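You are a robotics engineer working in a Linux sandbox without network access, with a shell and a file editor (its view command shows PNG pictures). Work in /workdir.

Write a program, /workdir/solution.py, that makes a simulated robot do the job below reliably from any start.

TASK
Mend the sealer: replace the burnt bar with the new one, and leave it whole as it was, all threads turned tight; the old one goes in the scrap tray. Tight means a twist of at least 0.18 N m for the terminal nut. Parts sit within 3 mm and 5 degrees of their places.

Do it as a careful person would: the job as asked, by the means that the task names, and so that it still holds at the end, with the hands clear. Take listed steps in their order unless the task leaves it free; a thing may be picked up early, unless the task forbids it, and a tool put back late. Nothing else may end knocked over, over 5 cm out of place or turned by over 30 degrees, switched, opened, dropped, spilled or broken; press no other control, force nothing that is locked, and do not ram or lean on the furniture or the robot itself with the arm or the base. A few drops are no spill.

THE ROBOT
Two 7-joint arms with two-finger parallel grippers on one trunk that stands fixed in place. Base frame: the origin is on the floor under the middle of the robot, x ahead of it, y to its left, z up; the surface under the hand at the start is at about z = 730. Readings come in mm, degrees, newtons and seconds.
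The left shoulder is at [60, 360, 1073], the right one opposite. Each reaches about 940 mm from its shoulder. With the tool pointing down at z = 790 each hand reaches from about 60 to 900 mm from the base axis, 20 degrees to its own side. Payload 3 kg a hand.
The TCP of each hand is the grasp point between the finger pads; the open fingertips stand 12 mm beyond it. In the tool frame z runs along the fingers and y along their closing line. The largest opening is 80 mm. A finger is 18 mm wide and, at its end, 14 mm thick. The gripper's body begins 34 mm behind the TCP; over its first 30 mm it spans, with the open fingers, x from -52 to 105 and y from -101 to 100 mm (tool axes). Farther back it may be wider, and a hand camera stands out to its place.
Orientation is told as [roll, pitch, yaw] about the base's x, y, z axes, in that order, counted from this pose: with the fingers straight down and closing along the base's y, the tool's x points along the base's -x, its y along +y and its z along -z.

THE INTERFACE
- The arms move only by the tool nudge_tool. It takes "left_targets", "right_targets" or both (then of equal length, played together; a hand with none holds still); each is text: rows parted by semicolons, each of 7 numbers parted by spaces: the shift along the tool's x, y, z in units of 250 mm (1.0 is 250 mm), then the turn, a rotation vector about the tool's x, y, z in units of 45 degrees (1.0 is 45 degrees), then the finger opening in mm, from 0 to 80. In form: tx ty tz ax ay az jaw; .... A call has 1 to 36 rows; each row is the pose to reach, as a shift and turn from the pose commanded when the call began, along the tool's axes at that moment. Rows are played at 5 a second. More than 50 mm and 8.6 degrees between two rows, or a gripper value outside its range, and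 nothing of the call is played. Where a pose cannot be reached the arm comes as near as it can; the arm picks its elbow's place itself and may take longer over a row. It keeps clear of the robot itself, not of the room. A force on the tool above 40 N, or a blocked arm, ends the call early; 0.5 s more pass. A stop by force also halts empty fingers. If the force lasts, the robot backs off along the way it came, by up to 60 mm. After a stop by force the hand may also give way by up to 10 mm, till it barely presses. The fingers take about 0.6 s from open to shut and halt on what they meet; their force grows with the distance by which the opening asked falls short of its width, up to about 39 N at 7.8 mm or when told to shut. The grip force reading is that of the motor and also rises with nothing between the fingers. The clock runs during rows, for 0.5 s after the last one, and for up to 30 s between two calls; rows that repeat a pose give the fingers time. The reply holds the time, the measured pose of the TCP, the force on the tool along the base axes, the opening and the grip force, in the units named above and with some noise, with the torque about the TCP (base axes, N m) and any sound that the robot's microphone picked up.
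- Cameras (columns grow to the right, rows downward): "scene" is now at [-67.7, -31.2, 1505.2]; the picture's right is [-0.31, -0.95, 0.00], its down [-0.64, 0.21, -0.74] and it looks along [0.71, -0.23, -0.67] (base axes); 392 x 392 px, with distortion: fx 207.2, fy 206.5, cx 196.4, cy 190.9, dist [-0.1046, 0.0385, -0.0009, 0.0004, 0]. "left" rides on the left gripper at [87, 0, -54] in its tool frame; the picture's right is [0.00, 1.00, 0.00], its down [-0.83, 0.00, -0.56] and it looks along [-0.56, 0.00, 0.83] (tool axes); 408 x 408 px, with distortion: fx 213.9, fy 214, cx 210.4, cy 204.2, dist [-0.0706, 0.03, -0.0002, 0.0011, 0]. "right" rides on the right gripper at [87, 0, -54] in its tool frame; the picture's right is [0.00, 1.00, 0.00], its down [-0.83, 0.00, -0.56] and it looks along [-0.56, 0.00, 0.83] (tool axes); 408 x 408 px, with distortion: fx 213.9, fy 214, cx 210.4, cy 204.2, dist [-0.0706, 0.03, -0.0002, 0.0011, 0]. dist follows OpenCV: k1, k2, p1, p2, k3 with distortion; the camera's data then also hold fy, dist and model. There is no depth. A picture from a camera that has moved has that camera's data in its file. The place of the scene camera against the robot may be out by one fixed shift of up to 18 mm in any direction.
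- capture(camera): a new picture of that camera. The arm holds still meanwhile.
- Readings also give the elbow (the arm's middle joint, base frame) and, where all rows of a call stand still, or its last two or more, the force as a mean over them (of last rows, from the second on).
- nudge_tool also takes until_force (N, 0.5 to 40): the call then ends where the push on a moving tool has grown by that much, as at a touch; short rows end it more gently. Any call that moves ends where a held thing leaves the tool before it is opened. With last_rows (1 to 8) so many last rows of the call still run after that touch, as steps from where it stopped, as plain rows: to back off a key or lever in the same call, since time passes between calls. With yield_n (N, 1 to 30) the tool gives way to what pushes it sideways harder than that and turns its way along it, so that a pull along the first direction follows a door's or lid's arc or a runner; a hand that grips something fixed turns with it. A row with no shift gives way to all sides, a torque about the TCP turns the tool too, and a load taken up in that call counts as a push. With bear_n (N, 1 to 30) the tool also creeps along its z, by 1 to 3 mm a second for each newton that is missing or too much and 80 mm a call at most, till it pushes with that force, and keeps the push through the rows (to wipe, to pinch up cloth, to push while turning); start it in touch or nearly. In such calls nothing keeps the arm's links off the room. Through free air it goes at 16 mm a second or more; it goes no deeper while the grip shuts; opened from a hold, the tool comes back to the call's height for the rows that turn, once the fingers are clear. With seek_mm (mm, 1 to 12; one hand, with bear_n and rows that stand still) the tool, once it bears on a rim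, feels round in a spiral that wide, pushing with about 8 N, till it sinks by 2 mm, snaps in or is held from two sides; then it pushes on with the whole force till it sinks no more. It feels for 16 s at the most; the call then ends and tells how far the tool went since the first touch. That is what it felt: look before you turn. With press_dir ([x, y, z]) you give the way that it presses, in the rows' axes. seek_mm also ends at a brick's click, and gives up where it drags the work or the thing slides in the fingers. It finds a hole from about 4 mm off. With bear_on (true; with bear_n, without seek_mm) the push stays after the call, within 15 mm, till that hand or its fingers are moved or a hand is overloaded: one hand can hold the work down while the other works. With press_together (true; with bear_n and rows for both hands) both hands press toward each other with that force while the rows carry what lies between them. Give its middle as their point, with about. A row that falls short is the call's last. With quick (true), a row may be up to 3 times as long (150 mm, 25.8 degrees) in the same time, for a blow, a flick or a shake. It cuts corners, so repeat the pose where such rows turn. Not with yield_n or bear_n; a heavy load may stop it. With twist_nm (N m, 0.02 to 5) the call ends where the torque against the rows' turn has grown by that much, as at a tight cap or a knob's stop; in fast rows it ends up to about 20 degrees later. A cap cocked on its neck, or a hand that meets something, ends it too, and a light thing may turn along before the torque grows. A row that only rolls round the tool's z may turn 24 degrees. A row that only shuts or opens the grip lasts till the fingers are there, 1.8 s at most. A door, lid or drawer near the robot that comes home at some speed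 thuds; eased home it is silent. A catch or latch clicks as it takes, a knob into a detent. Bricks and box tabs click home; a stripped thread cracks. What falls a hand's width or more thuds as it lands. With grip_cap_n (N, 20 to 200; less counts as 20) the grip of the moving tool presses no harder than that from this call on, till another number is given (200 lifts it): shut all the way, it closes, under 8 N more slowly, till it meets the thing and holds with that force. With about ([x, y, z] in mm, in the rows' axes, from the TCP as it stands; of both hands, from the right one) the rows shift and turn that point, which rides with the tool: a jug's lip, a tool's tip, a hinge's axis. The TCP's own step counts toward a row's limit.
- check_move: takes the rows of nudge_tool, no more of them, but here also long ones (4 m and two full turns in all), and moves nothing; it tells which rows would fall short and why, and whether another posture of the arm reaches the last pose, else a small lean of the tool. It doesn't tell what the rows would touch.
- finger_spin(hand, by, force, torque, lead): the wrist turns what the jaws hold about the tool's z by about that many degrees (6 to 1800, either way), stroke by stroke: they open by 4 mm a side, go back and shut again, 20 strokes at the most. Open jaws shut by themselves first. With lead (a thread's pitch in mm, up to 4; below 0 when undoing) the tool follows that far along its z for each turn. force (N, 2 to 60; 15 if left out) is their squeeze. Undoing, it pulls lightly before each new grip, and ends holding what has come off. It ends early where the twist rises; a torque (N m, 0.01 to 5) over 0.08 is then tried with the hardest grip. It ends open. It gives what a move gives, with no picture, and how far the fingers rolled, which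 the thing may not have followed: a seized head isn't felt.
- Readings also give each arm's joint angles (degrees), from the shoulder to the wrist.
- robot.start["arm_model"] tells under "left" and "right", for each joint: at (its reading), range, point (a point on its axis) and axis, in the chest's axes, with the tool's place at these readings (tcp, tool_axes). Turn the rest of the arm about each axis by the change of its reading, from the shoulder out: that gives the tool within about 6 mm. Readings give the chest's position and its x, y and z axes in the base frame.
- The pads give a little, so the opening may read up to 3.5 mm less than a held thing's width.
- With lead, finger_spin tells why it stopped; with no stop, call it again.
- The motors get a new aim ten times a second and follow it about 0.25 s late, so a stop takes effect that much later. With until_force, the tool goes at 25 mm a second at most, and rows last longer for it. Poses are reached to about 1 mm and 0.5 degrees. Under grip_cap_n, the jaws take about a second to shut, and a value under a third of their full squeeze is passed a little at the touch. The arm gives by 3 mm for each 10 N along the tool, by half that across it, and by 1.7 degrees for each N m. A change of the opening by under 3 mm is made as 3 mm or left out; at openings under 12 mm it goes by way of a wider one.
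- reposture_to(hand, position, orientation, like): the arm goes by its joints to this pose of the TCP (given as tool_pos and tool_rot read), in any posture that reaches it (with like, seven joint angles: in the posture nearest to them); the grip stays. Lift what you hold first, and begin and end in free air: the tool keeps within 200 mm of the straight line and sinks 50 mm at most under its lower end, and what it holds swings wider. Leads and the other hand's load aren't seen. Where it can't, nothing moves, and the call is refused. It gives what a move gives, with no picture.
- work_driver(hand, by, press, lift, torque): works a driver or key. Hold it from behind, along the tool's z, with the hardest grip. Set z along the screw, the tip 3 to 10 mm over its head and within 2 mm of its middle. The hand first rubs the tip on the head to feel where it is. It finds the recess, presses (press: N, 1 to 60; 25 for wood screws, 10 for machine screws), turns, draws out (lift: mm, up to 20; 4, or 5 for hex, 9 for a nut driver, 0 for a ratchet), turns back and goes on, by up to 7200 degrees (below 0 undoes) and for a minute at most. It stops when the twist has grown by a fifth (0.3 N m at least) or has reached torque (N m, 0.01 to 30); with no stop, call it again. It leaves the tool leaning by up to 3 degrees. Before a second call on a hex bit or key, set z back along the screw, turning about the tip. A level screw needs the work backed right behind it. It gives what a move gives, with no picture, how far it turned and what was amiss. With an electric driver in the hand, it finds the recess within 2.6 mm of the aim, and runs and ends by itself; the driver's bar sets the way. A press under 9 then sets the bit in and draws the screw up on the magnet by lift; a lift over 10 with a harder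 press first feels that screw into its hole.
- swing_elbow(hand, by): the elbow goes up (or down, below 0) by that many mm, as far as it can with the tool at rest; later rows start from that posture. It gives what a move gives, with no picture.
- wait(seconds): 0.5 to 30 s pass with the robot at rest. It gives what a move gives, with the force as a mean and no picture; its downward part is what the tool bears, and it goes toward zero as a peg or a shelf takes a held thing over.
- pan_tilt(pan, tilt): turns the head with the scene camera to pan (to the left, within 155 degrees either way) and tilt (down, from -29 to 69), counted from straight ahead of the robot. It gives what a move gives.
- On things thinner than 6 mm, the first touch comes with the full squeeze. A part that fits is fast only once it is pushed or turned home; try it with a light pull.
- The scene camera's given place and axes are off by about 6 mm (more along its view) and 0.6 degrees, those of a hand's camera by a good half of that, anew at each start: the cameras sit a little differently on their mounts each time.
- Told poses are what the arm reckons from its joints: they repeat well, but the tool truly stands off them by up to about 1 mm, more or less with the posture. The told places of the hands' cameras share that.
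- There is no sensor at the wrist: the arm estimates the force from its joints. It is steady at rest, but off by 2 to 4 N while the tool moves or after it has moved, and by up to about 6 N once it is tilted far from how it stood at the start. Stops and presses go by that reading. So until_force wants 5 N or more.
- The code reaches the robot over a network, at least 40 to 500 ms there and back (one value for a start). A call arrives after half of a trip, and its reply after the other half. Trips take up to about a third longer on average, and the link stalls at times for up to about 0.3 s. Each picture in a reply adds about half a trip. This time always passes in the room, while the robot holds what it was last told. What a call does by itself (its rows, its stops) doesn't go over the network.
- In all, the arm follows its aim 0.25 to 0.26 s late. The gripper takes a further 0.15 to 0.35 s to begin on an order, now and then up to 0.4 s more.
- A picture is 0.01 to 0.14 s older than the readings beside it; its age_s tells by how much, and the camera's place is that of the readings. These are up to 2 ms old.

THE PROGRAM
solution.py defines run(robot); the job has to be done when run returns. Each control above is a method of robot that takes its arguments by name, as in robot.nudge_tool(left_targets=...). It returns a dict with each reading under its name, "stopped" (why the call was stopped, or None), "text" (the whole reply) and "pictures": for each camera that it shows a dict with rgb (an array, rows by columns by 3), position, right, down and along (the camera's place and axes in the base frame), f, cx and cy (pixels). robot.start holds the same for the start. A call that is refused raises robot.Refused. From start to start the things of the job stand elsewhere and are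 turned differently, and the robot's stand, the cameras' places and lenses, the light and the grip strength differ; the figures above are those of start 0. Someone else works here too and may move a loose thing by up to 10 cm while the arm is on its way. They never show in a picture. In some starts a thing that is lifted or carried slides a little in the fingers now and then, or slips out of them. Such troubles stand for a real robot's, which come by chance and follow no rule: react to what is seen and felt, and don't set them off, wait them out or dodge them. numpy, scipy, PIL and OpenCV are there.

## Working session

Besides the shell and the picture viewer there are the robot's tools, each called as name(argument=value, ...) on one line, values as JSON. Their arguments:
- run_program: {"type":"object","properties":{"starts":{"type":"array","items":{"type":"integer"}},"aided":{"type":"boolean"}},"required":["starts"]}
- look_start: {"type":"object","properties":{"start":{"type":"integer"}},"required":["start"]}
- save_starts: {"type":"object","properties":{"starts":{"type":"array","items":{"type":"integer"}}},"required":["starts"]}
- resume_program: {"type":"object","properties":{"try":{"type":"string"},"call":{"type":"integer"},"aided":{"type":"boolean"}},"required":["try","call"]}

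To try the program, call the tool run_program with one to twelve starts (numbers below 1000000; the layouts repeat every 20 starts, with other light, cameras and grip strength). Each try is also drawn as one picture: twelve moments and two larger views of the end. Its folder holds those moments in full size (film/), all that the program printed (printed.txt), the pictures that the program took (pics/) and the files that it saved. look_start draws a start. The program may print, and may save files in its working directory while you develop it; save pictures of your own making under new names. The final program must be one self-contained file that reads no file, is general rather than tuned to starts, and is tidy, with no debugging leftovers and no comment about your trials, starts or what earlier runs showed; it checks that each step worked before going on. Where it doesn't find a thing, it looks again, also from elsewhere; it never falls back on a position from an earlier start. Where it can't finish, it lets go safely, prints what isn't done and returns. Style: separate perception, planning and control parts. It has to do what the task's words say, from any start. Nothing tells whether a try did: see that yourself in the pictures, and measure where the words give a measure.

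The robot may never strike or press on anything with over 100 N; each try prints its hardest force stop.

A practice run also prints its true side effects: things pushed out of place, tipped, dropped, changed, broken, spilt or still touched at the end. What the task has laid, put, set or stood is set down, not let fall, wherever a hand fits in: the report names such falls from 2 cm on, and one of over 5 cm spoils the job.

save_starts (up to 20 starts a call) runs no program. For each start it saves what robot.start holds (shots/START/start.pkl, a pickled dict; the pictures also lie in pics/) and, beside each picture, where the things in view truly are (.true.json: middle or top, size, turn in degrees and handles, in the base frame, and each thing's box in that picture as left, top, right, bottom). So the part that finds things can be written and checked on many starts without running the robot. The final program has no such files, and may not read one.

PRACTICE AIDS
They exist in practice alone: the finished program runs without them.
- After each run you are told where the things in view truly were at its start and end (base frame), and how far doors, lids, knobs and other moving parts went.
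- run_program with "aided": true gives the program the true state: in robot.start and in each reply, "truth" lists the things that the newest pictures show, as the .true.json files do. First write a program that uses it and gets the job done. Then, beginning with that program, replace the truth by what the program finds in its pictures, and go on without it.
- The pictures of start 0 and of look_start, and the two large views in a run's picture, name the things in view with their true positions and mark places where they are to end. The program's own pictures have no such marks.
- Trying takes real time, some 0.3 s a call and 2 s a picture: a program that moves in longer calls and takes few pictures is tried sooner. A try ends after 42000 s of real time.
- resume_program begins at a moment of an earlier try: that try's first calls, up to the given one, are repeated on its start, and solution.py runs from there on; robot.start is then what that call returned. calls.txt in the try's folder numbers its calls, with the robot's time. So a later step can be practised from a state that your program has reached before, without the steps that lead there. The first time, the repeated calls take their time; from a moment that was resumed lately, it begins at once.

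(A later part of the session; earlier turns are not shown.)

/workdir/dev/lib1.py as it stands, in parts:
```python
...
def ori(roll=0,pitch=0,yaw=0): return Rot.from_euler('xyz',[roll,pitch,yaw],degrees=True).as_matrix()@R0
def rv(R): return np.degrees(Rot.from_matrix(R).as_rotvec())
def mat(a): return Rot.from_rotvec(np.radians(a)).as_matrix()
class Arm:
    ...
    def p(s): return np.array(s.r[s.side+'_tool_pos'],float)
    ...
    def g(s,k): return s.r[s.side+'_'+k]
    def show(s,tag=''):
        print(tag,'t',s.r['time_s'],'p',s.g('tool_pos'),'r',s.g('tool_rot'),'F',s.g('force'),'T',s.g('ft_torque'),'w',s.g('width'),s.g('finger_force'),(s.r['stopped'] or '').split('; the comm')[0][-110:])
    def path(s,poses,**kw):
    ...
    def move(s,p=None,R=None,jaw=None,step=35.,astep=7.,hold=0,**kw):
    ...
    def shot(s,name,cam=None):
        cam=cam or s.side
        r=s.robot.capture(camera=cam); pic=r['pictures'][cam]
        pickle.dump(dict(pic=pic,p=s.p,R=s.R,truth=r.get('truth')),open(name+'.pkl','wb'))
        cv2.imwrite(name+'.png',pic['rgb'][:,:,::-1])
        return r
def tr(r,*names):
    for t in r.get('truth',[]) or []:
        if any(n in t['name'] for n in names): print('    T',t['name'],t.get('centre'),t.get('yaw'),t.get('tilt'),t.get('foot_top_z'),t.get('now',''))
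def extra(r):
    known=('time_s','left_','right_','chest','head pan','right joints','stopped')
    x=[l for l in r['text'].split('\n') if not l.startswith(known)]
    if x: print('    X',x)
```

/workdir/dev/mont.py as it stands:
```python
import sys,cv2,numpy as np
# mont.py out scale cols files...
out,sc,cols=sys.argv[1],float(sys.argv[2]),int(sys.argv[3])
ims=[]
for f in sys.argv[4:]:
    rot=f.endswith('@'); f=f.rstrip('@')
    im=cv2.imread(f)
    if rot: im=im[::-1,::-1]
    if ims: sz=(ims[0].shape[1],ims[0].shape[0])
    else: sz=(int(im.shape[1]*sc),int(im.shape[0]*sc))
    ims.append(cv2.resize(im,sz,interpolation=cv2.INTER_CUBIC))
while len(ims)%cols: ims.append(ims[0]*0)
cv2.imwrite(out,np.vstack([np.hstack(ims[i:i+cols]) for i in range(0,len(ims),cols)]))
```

```bash
cd /workdir; cat >> dev/lib1.py <<'EOF'
def strokes(A,c,z,lo,hi,total,sign):
    """sign +1 undo. ends gripping at the end of a stroke"""
    a,b=(lo,hi) if sign>0 else (hi,lo); span=hi-lo; n=int(np.ceil(span/23.5)); done=0; P=[]
    N=int(np.ceil(total/span))
    for k in range(N):
        S=[]
        if k: 
            S+=[([*c,z],ori(0,0,b),35)]+[([*c,z],ori(0,0,b+(a-b)*(i+1)/n),35) for i in range(n)]
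        S+=[([*c,z],ori(0,0,a),0)]
        S+=[([*c,z+sign*span/360*(i+1)/n],ori(0,0,a+(b-a)*(i+1)/n),0) for i in range(n)]
        z+=sign*span/360
        if len(P)+len(S)>36: A.path(P); A.show('str'); extra(A.r); P=[]
        P+=S
    A.path(P); A.show('str'); extra(A.r)
    return z
EOF
cat dev/lib1.py > solution.py; cat >> solution.py <<'EOF'
def run(robot):
    A=Arm(robot,'right'); L=Arm(robot,'left')
    L.move([450,300,1050])
    A.move([520,-145,1000])
    for k,(y,lo,hi,park) in enumerate([(-45,-70,70,[410,-100]),(-245,-106,-52,[410,-180])]):
        A.move([688,-145 if k else y,880],ori(0,0,lo),jaw=36); A.move([688,y,840]); A.move([688,y,818.5],step=10)
        z=strokes(A,[688,y],818.5,lo,hi,6.3*360,1)
        tr(A.shot('off%d'%k),'terminal','bag sealer')
        A.move([688,y,845],step=3); A.show()
        tr(A.shot('up%d'%k),'terminal','bag sealer')
        A.move([688,y+(50 if k else 0),850]); A.move([*park,850],ori(0,0,0)); A.move([*park,752]); A.move([*park,740],step=1,until_force=5); A.show('park')
        A.move(jaw=45); A.move([*park,790]); tr(A.shot('park%d'%k),'terminal'); A.move([*park,880])
    A.move([688,-160,880],ori(0,0,90)); A.shot('bar0'); A.move([688,-160,815]); A.move([688,-160,808],step=3); A.shot('bar1'); A.move(jaw=0); A.show('grip'); A.shot('bar2')
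    A.move([688,-160,840],step=2); A.show('lift'); tr(A.shot('bar3'),'burnt','bag sealer')
EOF
```

```text
(no output)
```

run_program(starts=[0], aided=true)

```text
start 0: the program ran to its end; ended at 237 s after 58 calls; force stops 0; side effects: sealer bar burnt is still touched; picture: runs/010_start0/film.png
truly, at the start (base frame, mm): new bar middle [533.0, -28.0, 747.0], turned -91.0 degrees; terminal nut middle [688.0, -45.0, 811.0], turned -90.0 degrees; terminal nut middle [688.0, -245.0, 811.0], turned -90.0 degrees; burnt bar middle [688.0, -145.0, 799.0], turned -90.0 degrees; sealer scrap top [542.0, -356.0, 734.0], turned -76.0 degrees; sealer press arm middle [688.0, -348.0, 987.0], turned to 100.0 degrees (shut 0.0, open 100.0); bar rest middle [533.0, -28.0, 736.0], turned -91.0 degrees; scrap tray middle [542.0, -356.0, 741.0], turned -76.0 degrees; thumb nut middle [568.0, 220.0, 737.0], turned -90.0 degrees; filling funnel middle [708.0, 190.0, 782.0], turned -90.0 degrees; bag sealer middle [685.0, -181.0, 788.0], turned -90.0 degrees; funnel rest middle [708.0, 190.0, 745.0], turned -90.0 degrees; ring arm middle [553.0, 348.0, 738.0], turned 0.0 degrees
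truly, at the end (base frame, mm): new bar middle [533.0, -28.0, 747.0], turned -91.0 degrees; terminal nut middle [410.0, -99.0, 737.0], turned 36.0 degrees; terminal nut middle [411.0, -180.0, 737.0], turned 70.0 degrees; burnt bar middle [687.0, -145.0, 831.0], turned -90.0 degrees; sealer scrap top [542.0, -356.0, 734.0], turned -76.0 degrees; bag sealer middle [685.0, -181.0, 788.0], turned -90.0 degrees; sealer leaflet middle [869.0, -147.0, 863.0], turned -87.0 degrees; bar rest middle [533.0, -28.0, 736.0], turned -91.0 degrees; sealer press arm middle [688.0, -348.0, 987.0], turned to 100.0 degrees (shut 0.0, open 100.0); scrap tray middle [542.0, -356.0, 741.0], turned -76.0 degrees; ring arm middle [553.0, 348.0, 738.0], turned 0.0 degrees; thumb nut middle [568.0, 220.0, 737.0], turned -90.0 degrees; filling funnel middle [708.0, 190.0, 782.0], turned -90.0 degrees; spacer sleeve middle [633.0, 475.0, 797.0], turned -90.0 degrees; funnel rest middle [708.0, 190.0, 745.0], turned -90.0 degrees; bag spout middle [578.0, 545.0, 763.0], turned -90.0 degrees
truly, parts that move: sealer press arm turns from 0 (shut) to 100 (open) degrees: 100 at the start, 100 to 100 on the way, 100 at the end
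-99.0, 737.0] 36.0 0 [730.0, 745.0] 
    T terminal nut [688.0, -245.0, 811.0] -90.0 0 [804.0, 819.0] 
str t 108.0 p [688.5, -245.3, 819.9] r [-0.1, -0.2, -51.9] F [1.6, 0.2, 3.8] T [-0.05, 0.46, 0.0] w 26.9 38.7 
str t 119.8 p [688.4, -245.3, 820.2] r [0.0, 0.0, -51.9] F [-1.8, -0.4, 1.5] T [-0.05, -0.1, 0.01] w 27.2 38.9 
str t 131.2 p [688.1, -244.9, 820.4] r [-0.1, -0.1, -52.2] F [0.8, -1.0, 0.7] T [0.14, 0.13, 0.01] w 27.2 39.4 
str t 142.5 p [688.3, -245.3, 820.7] r [-0.1, 0.0, -52.2] F [0.5, -1.0, 0.6] T [0.09, 0.11, 0.18] w 27.2 38.8 
str t 153.5 p [688.1, -245.1, 822.8] r [0.1, -0.2, -51.8] F [-0.5, 1.0, 2.6] T [-0.21, 0.18, 0.02] w 27.2 38.6 
str t 164.6 p [688.3, -245.2, 821.9] r [-0.1, -0.1, -52.1] F [0.5, 0.2, 0.6] T [-0.05, 0.04, 0.14] w 27.2 39.3 
str t 175.8 p [688.3, -245.4, 822.4] r [0.0, 0.3, -52.1] F [0.3, 0.1, 1.3] T [-0.22, 0.28, 0.1] w 27.2 38.5 
str t 186.9 p [688.8, -245.6, 823.8] r [0.2, 0.2, -51.9] F [2.9, -1.1, -1.1] T [-0.06, 0.05, -0.09] w 27.2 39.3 
str t 197.9 p [688.1, -245.2, 824.7] r [0.1, 0.0, -52.0] F [0.2, -0.7, 1.8] T [-0.03, 0.03, 0.01] w 27.2 39.0 
str t 209.2 p [687.5, -244.4, 824.0] r [-0.1, -0.3, -52.1] F [0.4, 0.2, 0.5] T [-0.13, 0.18, 0.09] w 27.2 39.1 
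str t 212.2 p [687.4, -244.5, 825.1] r [-0.1, -0.1, -52.0] F [0.1, 1.4, 1.7] T [-0.15, 0.16, 0.12] w 26.2 39.1 
    T terminal nut [410.0, -99.0, 737.0] 36.0 0 [730.0, 745.0] 
    T terminal nut [688.0, -245.0, 817.0] 19.0 0 [810.0, 825.0] 
    T bag sealer [685.0, -181.0, 788.0] -90.0 0 [730.0, 846.0] 
 t 214.4 p [687.7, -245.1, 844.9] r [-0.1, -0.1, -52.0] F [0.3, -1.5, 0.1] T [-0.04, 0.21, 0.05] w 26.2 38.8 
    T terminal nut [410.0, -99.0, 737.0] 36.0 0 [730.0, 745.0] 
    T terminal nut [688.0, -246.0, 837.0] 18.0 0 [830.0, 845.0] 
    T bag sealer [685.0, -181.0, 788.0] -90.0 0 [730.0, 846.0] 
park t 221.4 p [410.1, -179.1, 745.1] r [0.1, -0.1, 0.0] F [-1.2, 0.5, 1.9] T [0.03, -0.05, 0.16] w 26.2 39.3 stopped in row 11 (right hand): the force on the tool changed by as much as was asked
    T terminal nut [410.0, -99.0, 737.0] 36.0 0 [730.0, 745.0] 
    T terminal nut [411.0, -180.0, 737.0] 70.0 0 [730.0, 745.0] 
grip t 233.3 p [688.2, -160.3, 808.1] r [0.3, 0.1, 90.1] F [-1.0, 1.7, 3.0] T [-0.4, 0.35, -0.03] w 23.5 38.8 
lift t 237.2 p [687.4, -160.5, 840.2] r [0.2, 0.1, 90.1] F [0.7, 0.1, -1.8] T [-0.02, 0.27, 0.04] w 23.5 38.6 
    T burnt bar [687.0, -145.0, 831.0] -90.0 0 [826.0, 836.0] 
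    T bag sealer [685.0, -181.0, 788.0] -90.0 0 [730.0, 846.0]
```

```bash
cd /workdir; head -22 runs/010*/printed.txt; tail -1 runs/010*/calls.txt;  D=runs/010_start0; python3 dev/mont.py v/a.png 1.3 3 $D/up0.png@ $D/up1.png@ $D/park1.png@ $D/bar0.png@ $D/bar2.png@ $D/bar3.png@
```

```text
str t 20.6 p [688.0, -45.1, 820.1] r [-0.1, 0.1, 70.0] F [-0.2, -1.0, 1.4] T [0.13, 0.01, 0.03] w 26.9 38.6 
str t 28.9 p [687.7, -45.3, 821.3] r [0.0, 0.2, 70.0] F [0.2, -1.5, -0.8] T [-0.02, 0.28, 0.11] w 26.9 39.0 
str t 37.0 p [687.9, -45.1, 821.2] r [-0.2, 0.1, 69.9] F [0.8, 0.4, 0.6] T [-0.06, 0.24, 0.0] w 26.2 38.4 
str t 45.0 p [687.8, -45.1, 821.8] r [-0.2, 0.1, 70.1] F [-1.0, 2.7, -0.5] T [-0.14, -0.02, 0.07] w 26.5 39.0 
str t 53.1 p [687.7, -45.6, 823.3] r [0.3, 0.0, 69.7] F [-3.5, -0.6, 0.9] T [-0.2, 0.19, -0.07] w 26.9 38.8 
str t 61.1 p [687.6, -45.0, 823.6] r [-0.1, 0.0, 70.3] F [0.5, -0.4, 0.5] T [-0.18, 0.19, -0.06] w 27.2 38.7 
str t 69.2 p [687.7, -45.0, 823.9] r [-0.1, -0.3, 69.9] F [-1.1, 0.4, 0.1] T [-0.14, -0.05, 0.09] w 26.9 38.8 
str t 77.4 p [688.6, -45.1, 824.9] r [-0.1, -0.1, 70.1] F [-3.1, -0.1, 0.4] T [0.09, -0.16, -0.02] w 26.2 39.1 
    T terminal nut [688.0, -45.0, 818.0] 105.0 0 [810.0, 825.0] 
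    T terminal nut [688.0, -245.0, 811.0] -90.0 0 [804.0, 819.0] 
    T bag sealer [685.0, -181.0, 788.0] -90.0 0 [730.0, 846.0] 
 t 79.6 p [688.2, -44.8, 845.2] r [-0.1, -0.1, 69.9] F [0.3, -0.2, -1.3] T [0.05, 0.28, -0.23] w 26.2 38.6 
    T terminal nut [688.0, -45.0, 838.0] 105.0 0 [830.0, 845.0] 
    T terminal nut [688.0, -245.0, 811.0] -90.0 0 [804.0, 819.0] 
    T bag sealer [685.0, -181.0, 788.0] -90.0 0 [730.0, 846.0] 
park t 86.8 p [409.8, -99.4, 746.3] r [-0.1, 0.2, -0.1] F [-0.2, -0.5, 1.3] T [-0.06, 0.05, 0.24] w 25.8 39.1 stopped in row 10 (right hand): the force on the tool changed by as much as was asked
    T terminal nut [410.0, -99.0, 737.0] 36.0 0 [730.0, 745.0] 
    T terminal nut [688.0, -245.0, 811.0] -90.0 0 [804.0, 819.0] 
str t 108.0 p [688.5, -245.3, 819.9] r [-0.1, -0.2, -51.9] F [1.6, 0.2, 3.8] T [-0.05, 0.46, 0.0] w 26.9 38.7 
str t 119.8 p [688.4, -245.3, 820.2] r [0.0, 0.0, -51.9] F [-1.8, -0.4, 1.5] T [-0.05, -0.1, 0.01] w 27.2 38.9 
str t 131.2 p [688.1, -244.9, 820.4] r [-0.1, -0.1, -52.2] F [0.8, -1.0, 0.7] T [0.14, 0.13, 0.01] w 27.2 39.4 
str t 142.5 p [688.3, -245.3, 820.7] r [-0.1, 0.0, -52.2] F [0.5, -1.0, 0.6] T [0.09, 0.11, 0.18] w 27.2 38.8 
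58 237.2 s capture
```

View /workdir/v/a.png

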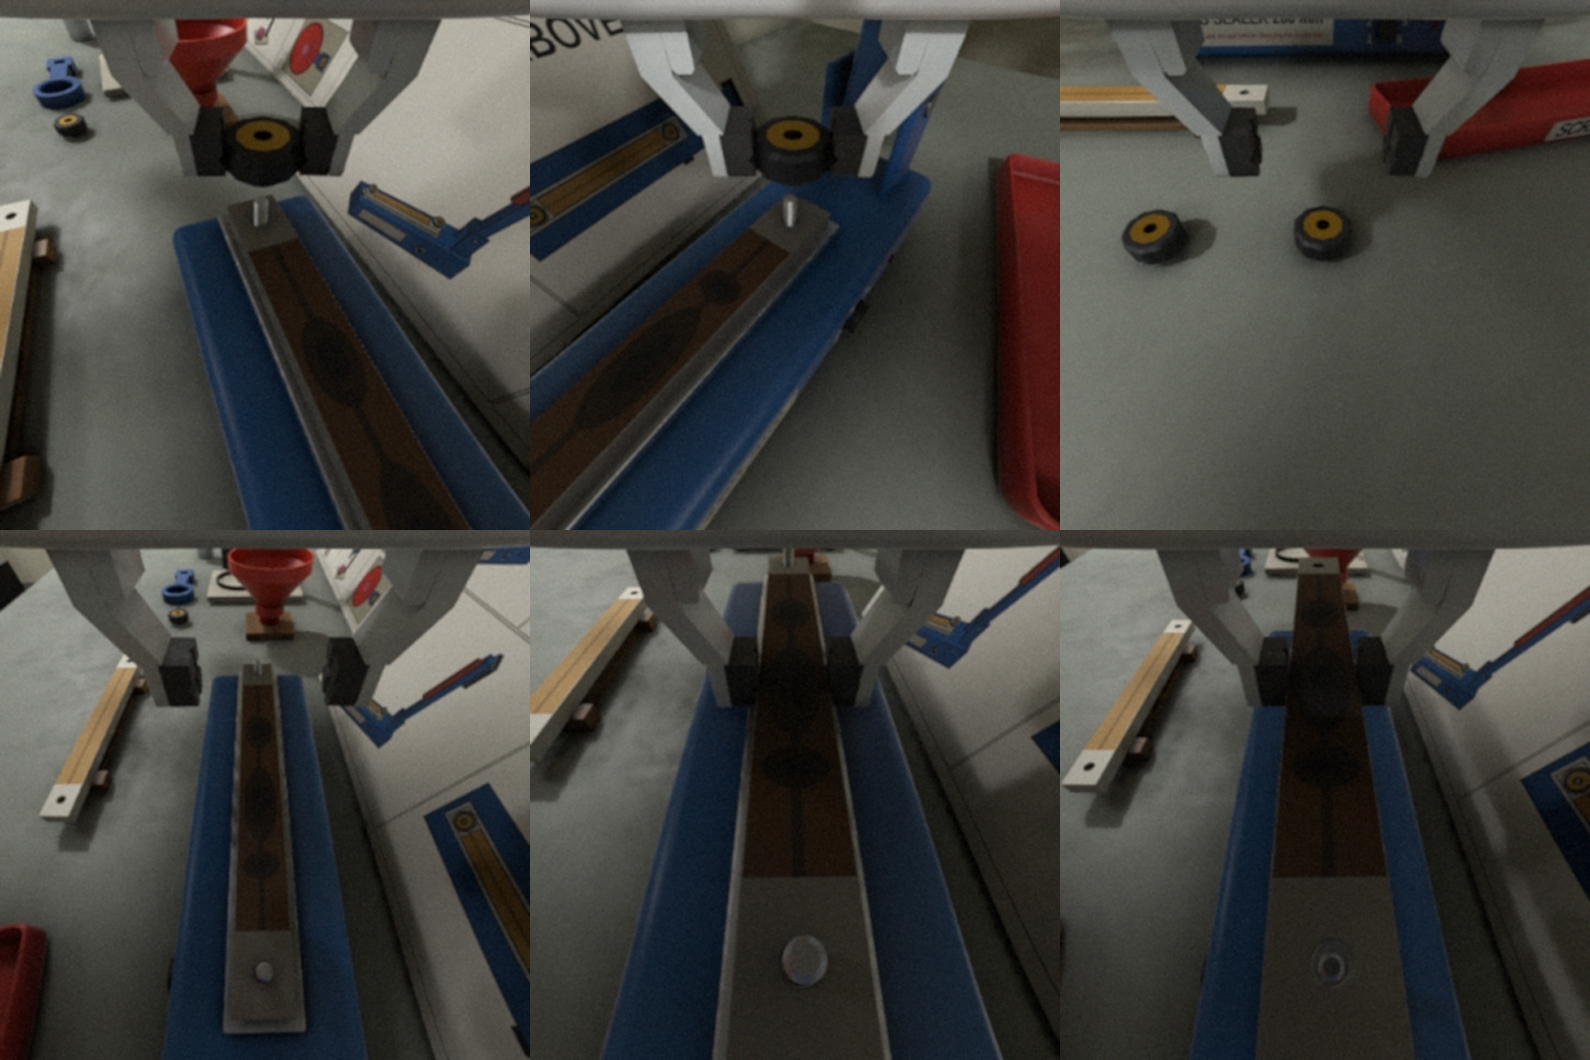

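```bash
cd /workdir; cat dev/lib1.py > solution.py; cat >> solution.py <<'EOF'
def run(robot):
    A=Arm(robot,'right'); A.jaw=0
    c=np.array([688.2,-160.3,0])
    def go(p,R):
        A.move(p,R)
        for i in range(4):
            e=np.array(p)-A.p; ey=rv(R@A.R.T)
            if np.linalg.norm(e[:2])<0.35 and abs(ey[2])<0.12: break
            cp,cR=A.cp,A.cR
            A.move(A.cp+0.7*e*[1,1,0],mat(0.7*ey*[0,0,1])@A.cR)
        return i
    for k,d in enumerate([(0,0,0),(0.7,0,0),(0,0.8,0),(-1.3,0,0),(0.6,0,0.35),(1,0,-0.6),(0,0,0)]):
        R=ori(0.3,0.1,90.1+d[2])
        A.move(A.cp*[1,1,0]+[0,0,833],step=3)
        i=go(c+[d[0],d[1],833],R); p0=A.p; y0=A.g('tool_rot')
        A.move(A.cp*[1,1,0]+[0,0,815],step=1.0,until_force=5); print(d,i,p0,y0,end=' '); A.show(); extra(A.r)
        tr(A.shot('p%d'%k),'burnt','bag sealer')
EOF
```

```text
(no output)
```

resume_program(try="010_start0", call=58, aided=true)

```text
start 0: the program ran to its end; ended at 299 s after 52 calls; force stops 0; side effects: sealer bar burnt is still touched; picture: runs/011_start0/film.png
truly, at the start (base frame, mm): new bar middle [533.0, -28.0, 747.0], turned -91.0 degrees; terminal nut middle [688.0, -45.0, 811.0], turned -90.0 degrees; terminal nut middle [688.0, -245.0, 811.0], turned -90.0 degrees; burnt bar middle [688.0, -145.0, 799.0], turned -90.0 degrees; sealer scrap top [542.0, -356.0, 734.0], turned -76.0 degrees; sealer press arm middle [688.0, -348.0, 987.0], turned to 100.0 degrees (shut 0.0, open 100.0); bar rest middle [533.0, -28.0, 736.0], turned -91.0 degrees; scrap tray middle [542.0, -356.0, 741.0], turned -76.0 degrees; thumb nut middle [568.0, 220.0, 737.0], turned -90.0 degrees; filling funnel middle [708.0, 190.0, 782.0], turned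 -90.0 degrees; bag sealer middle [685.0, -181.0, 788.0], turned -90.0 degrees; funnel rest middle [708.0, 190.0, 745.0], turned -90.0 degrees; ring arm middle [553.0, 348.0, 738.0], turned 0.0 degrees
truly, at the end (base frame, mm): new bar middle [533.0, -28.0, 747.0], turned -91.0 degrees; terminal nut middle [410.0, -99.0, 737.0], turned 36.0 degrees; terminal nut middle [411.0, -180.0, 737.0], turned 70.0 degrees; burnt bar middle [688.0, -145.0, 808.0], turned -90.0 degrees; sealer scrap top [542.0, -356.0, 734.0], turned -76.0 degrees; bag sealer middle [685.0, -181.0, 788.0], turned -90.0 degrees; sealer leaflet middle [869.0, -147.0, 863.0], turned -87.0 degrees; bar rest middle [533.0, -28.0, 736.0], turned -91.0 degrees; sealer press arm middle [688.0, -348.0, 987.0], turned to 100.0 degrees (shut 0.0, open 100.0); scrap tray middle [542.0, -356.0, 741.0], turned -76.0 degrees; ring arm middle [553.0, 348.0, 738.0], turned 0.0 degrees; thumb nut middle [568.0, 220.0, 737.0], turned -90.0 degrees; filling funnel middle [708.0, 190.0, 782.0], turned -90.0 degrees; spacer sleeve middle [633.0, 475.0, 797.0], turned -90.0 degrees; funnel rest middle [708.0, 190.0, 745.0], turned -90.0 degrees; bag spout middle [578.0, 545.0, 763.0], turned -90.0 degrees
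truly, parts that move: sealer press arm turns from 0 (shut) to 100 (open) degrees: 100 at the start, 100 to 100 on the way, 100 at the end
(0, 0, 0) 3 [ 688.  -159.9  833.2] [0.2, 0.1, 90.1]  t 246.5 p [688.7, -160.5, 814.9] r [0.3, 0.1, 90.1] F [1.0, -0.1, 1.6] T [0.02, 0.0, 0.23] w 23.5 39.0 
    T burnt bar [689.0, -145.0, 806.0] -90.0 0 [801.0, 811.0] 
    T bag sealer [685.0, -181.0, 788.0] -90.0 0 [730.0, 846.0] 
(0.7, 0, 0) 0 [ 688.8 -160.5  832.7] [0.3, 0.1, 90.1]  t 253.4 p [688.8, -160.3, 815.5] r [0.2, 0.1, 90.1] F [0.1, -0.4, 0.4] T [-0.08, 0.05, 0.11] w 23.5 39.1 
    T burnt bar [689.0, -145.0, 806.0] -90.0 0 [801.0, 811.0] 
    T bag sealer [685.0, -181.0, 788.0] -90.0 0 [730.0, 846.0] 
(0, 0.8, 0) 3 [ 687.8 -160.1  832.6] [0.2, 0.1, 90.1]  t 263.1 p [688.3, -159.9, 815.1] r [0.2, 0.1, 90.1] F [-1.3, 0.8, 0.4] T [-0.18, 0.01, 0.08] w 23.5 38.9 
    T burnt bar [688.0, -144.0, 806.0] -90.0 0 [801.0, 811.0] 
    T bag sealer [685.0, -181.0, 788.0] -90.0 0 [730.0, 846.0] 
(-1.3, 0, 0) 3 [ 687.1 -160.9  832.9] [0.3, 0.1, 90.1]  t 273.0 p [687.3, -159.7, 814.9] r [0.3, 0.1, 90.0] F [1.4, 1.2, -0.8] T [-0.18, 0.3, 0.25] w 23.5 39.2 
    T burnt bar [687.0, -144.0, 806.0] -90.0 0 [801.0, 811.0] 
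    T bag sealer [685.0, -181.0, 788.0] -90.0 0 [730.0, 846.0] 
(0.6, 0, 0.35) 3 [ 688.9 -160.7  833.2] [0.3, 0.1, 90.5]  t 280.6 p [688.5, -160.6, 829.9] r [0.3, 0.1, 90.5] F [-0.2, 1.0, -1.3] T [0.1, 0.08, -0.04] w 23.5 39.3 stopped in row 6 (right hand): the force on the tool changed by as much as was asked
    T burnt bar [688.0, -145.0, 821.0] -90.0 0 [816.0, 826.0] 
    T bag sealer [685.0, -181.0, 788.0] -90.0 0 [730.0, 846.0] 
(1, 0, -0.6) 3 [ 690.1 -160.3  832.8] [0.3, 0.2, 89.7]  t 289.6 p [689.6, -160.9, 818.9] r [0.4, -0.6, 89.2] F [0.7, 0.2, -0.2] T [-0.12, 0.03, 0.2] w 23.5 38.7 stopped in row 17 (right hand): the force on the tool changed by as much as was asked
    T burnt bar [690.0, -145.0, 812.0] -91.0 6 [795.0, 829.0] 
    T bag sealer [685.0, -181.0, 788.0] -90.0 0 [730.0, 846.0] 
(0, 0, 0) 3 [ 687.8 -160.2  833.5] [0.2, 0.8, 89.8]  t 299.3 p [687.9, -160.4, 815.7] r [0.2, 0.8, 90.3] F [1.6, -0.3, -0.3] T [0.14, 0.38, 0.15] w 23.5 39.5 
    T burnt bar [688.0, -145.0, 808.0] -90.0 5 [794.0, 822.0] 
    T bag sealer [685.0, -181.0, 788.0] -90.0 0 [730.0, 846.0]
```

```bash
cd /workdir; head -6 runs/011*/printed.txt
```

```text
(0, 0, 0) 3 [ 688.  -159.9  833.2] [0.2, 0.1, 90.1]  t 246.5 p [688.7, -160.5, 814.9] r [0.3, 0.1, 90.1] F [1.0, -0.1, 1.6] T [0.02, 0.0, 0.23] w 23.5 39.0 
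    T burnt bar [689.0, -145.0, 806.0] -90.0 0 [801.0, 811.0] 
    T bag sealer [685.0, -181.0, 788.0] -90.0 0 [730.0, 846.0] 
(0.7, 0, 0) 0 [ 688.8 -160.5  832.7] [0.3, 0.1, 90.1]  t 253.4 p [688.8, -160.3, 815.5] r [0.2, 0.1, 90.1] F [0.1, -0.4, 0.4] T [-0.08, 0.05, 0.11] w 23.5 39.1 
    T burnt bar [689.0, -145.0, 806.0] -90.0 0 [801.0, 811.0] 
    T bag sealer [685.0, -181.0, 788.0] -90.0 0 [730.0, 846.0] 
```

```bash
cd /workdir; cat dev/lib1.py > solution.py; cat >> solution.py <<'EOF'
def find(r,name): return [t for t in r['truth'] if t['name']==name]
def run(robot):
    A=Arm(robot,'right'); L=Arm(robot,'left')
    L.move([420,330,1080]); 
    A.move([480,-180,1010]); r=A.shot('survey'); A.shot('scene','scene')
    n=sorted([np.array(t['centre']) for t in find(r,'terminal nut')],key=lambda p:p[1]); m=(n[0]+n[1])/2; m[2]=0; n=[q*[1,1,0] for q in n]
    A.move(m+[-10,0,900]); A.shot('v1')
    A.move(m+[0,15,860],ori(0,0,-85)); A.shot('v2')
    A.move(n[0]+[0,0,845],ori(0,0,-85)); A.shot('v3')
    A.move(n[1]+[0,0,850],ori(0,0,-60)); A.shot('v4')
    A.move(n[1]+[0,0,850],ori(0,0,0));A.move(n[1]+[0,0,850],ori(0,0,90)); A.shot('v5')
    A.move(m+[0,-15,850],ori(0,0,90)); A.shot('v6')
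    A.move(m+[-100,0,900],ori(0,0,90)); r=A.shot('v7')
    def bar(r): 
        b=find(r,'new bar'); return b[0] if b else None
    for k in range(2):
        b=bar(r) or bar(robot.capture(camera='scene')); c=np.array(b['centre']); y=b['yaw']%180; R=ori(0,0,y); c=c+R[:,0]*15
        if c[0]>m[0]-145: print('near'); return
        A.move(c+[0,0,90],R,jaw=45); r=A.shot('b%d'%k); b2=bar(r); print('bar',b['centre'],b['yaw'],b2 and (b2['centre'],b2['yaw']))
        if b2 and b2['centre']!=b['centre']: continue
        A.move(c+[0,0,8.5],step=15,until_force=8); A.move(jaw=0); A.show('grip')
        for i,d in enumerate([[0,0,30],[0,0,90],[60,-60,90],[-60,-60,90],[0,0,90],[0,0,20]]):
            A.move(c+d); r=A.shot('c%d%d'%(k,i)) if i in (1,3,5) else A.r; q=bar(r)
            print('  ',A.g('width'),(q and ((np.array(q['centre'])-A.p).round(),q['yaw'],q['tilt'])) if i in (1,3,5) else '',A.r['stopped'] or ''); extra(A.r)
        if A.g('width')<15: return
        A.move(c+[0,0,8],step=2,until_force=6); A.move(jaw=45); A.move(c+[0,0,120]); r=robot.capture(camera='right')
EOF
```

```text
(no output)
```

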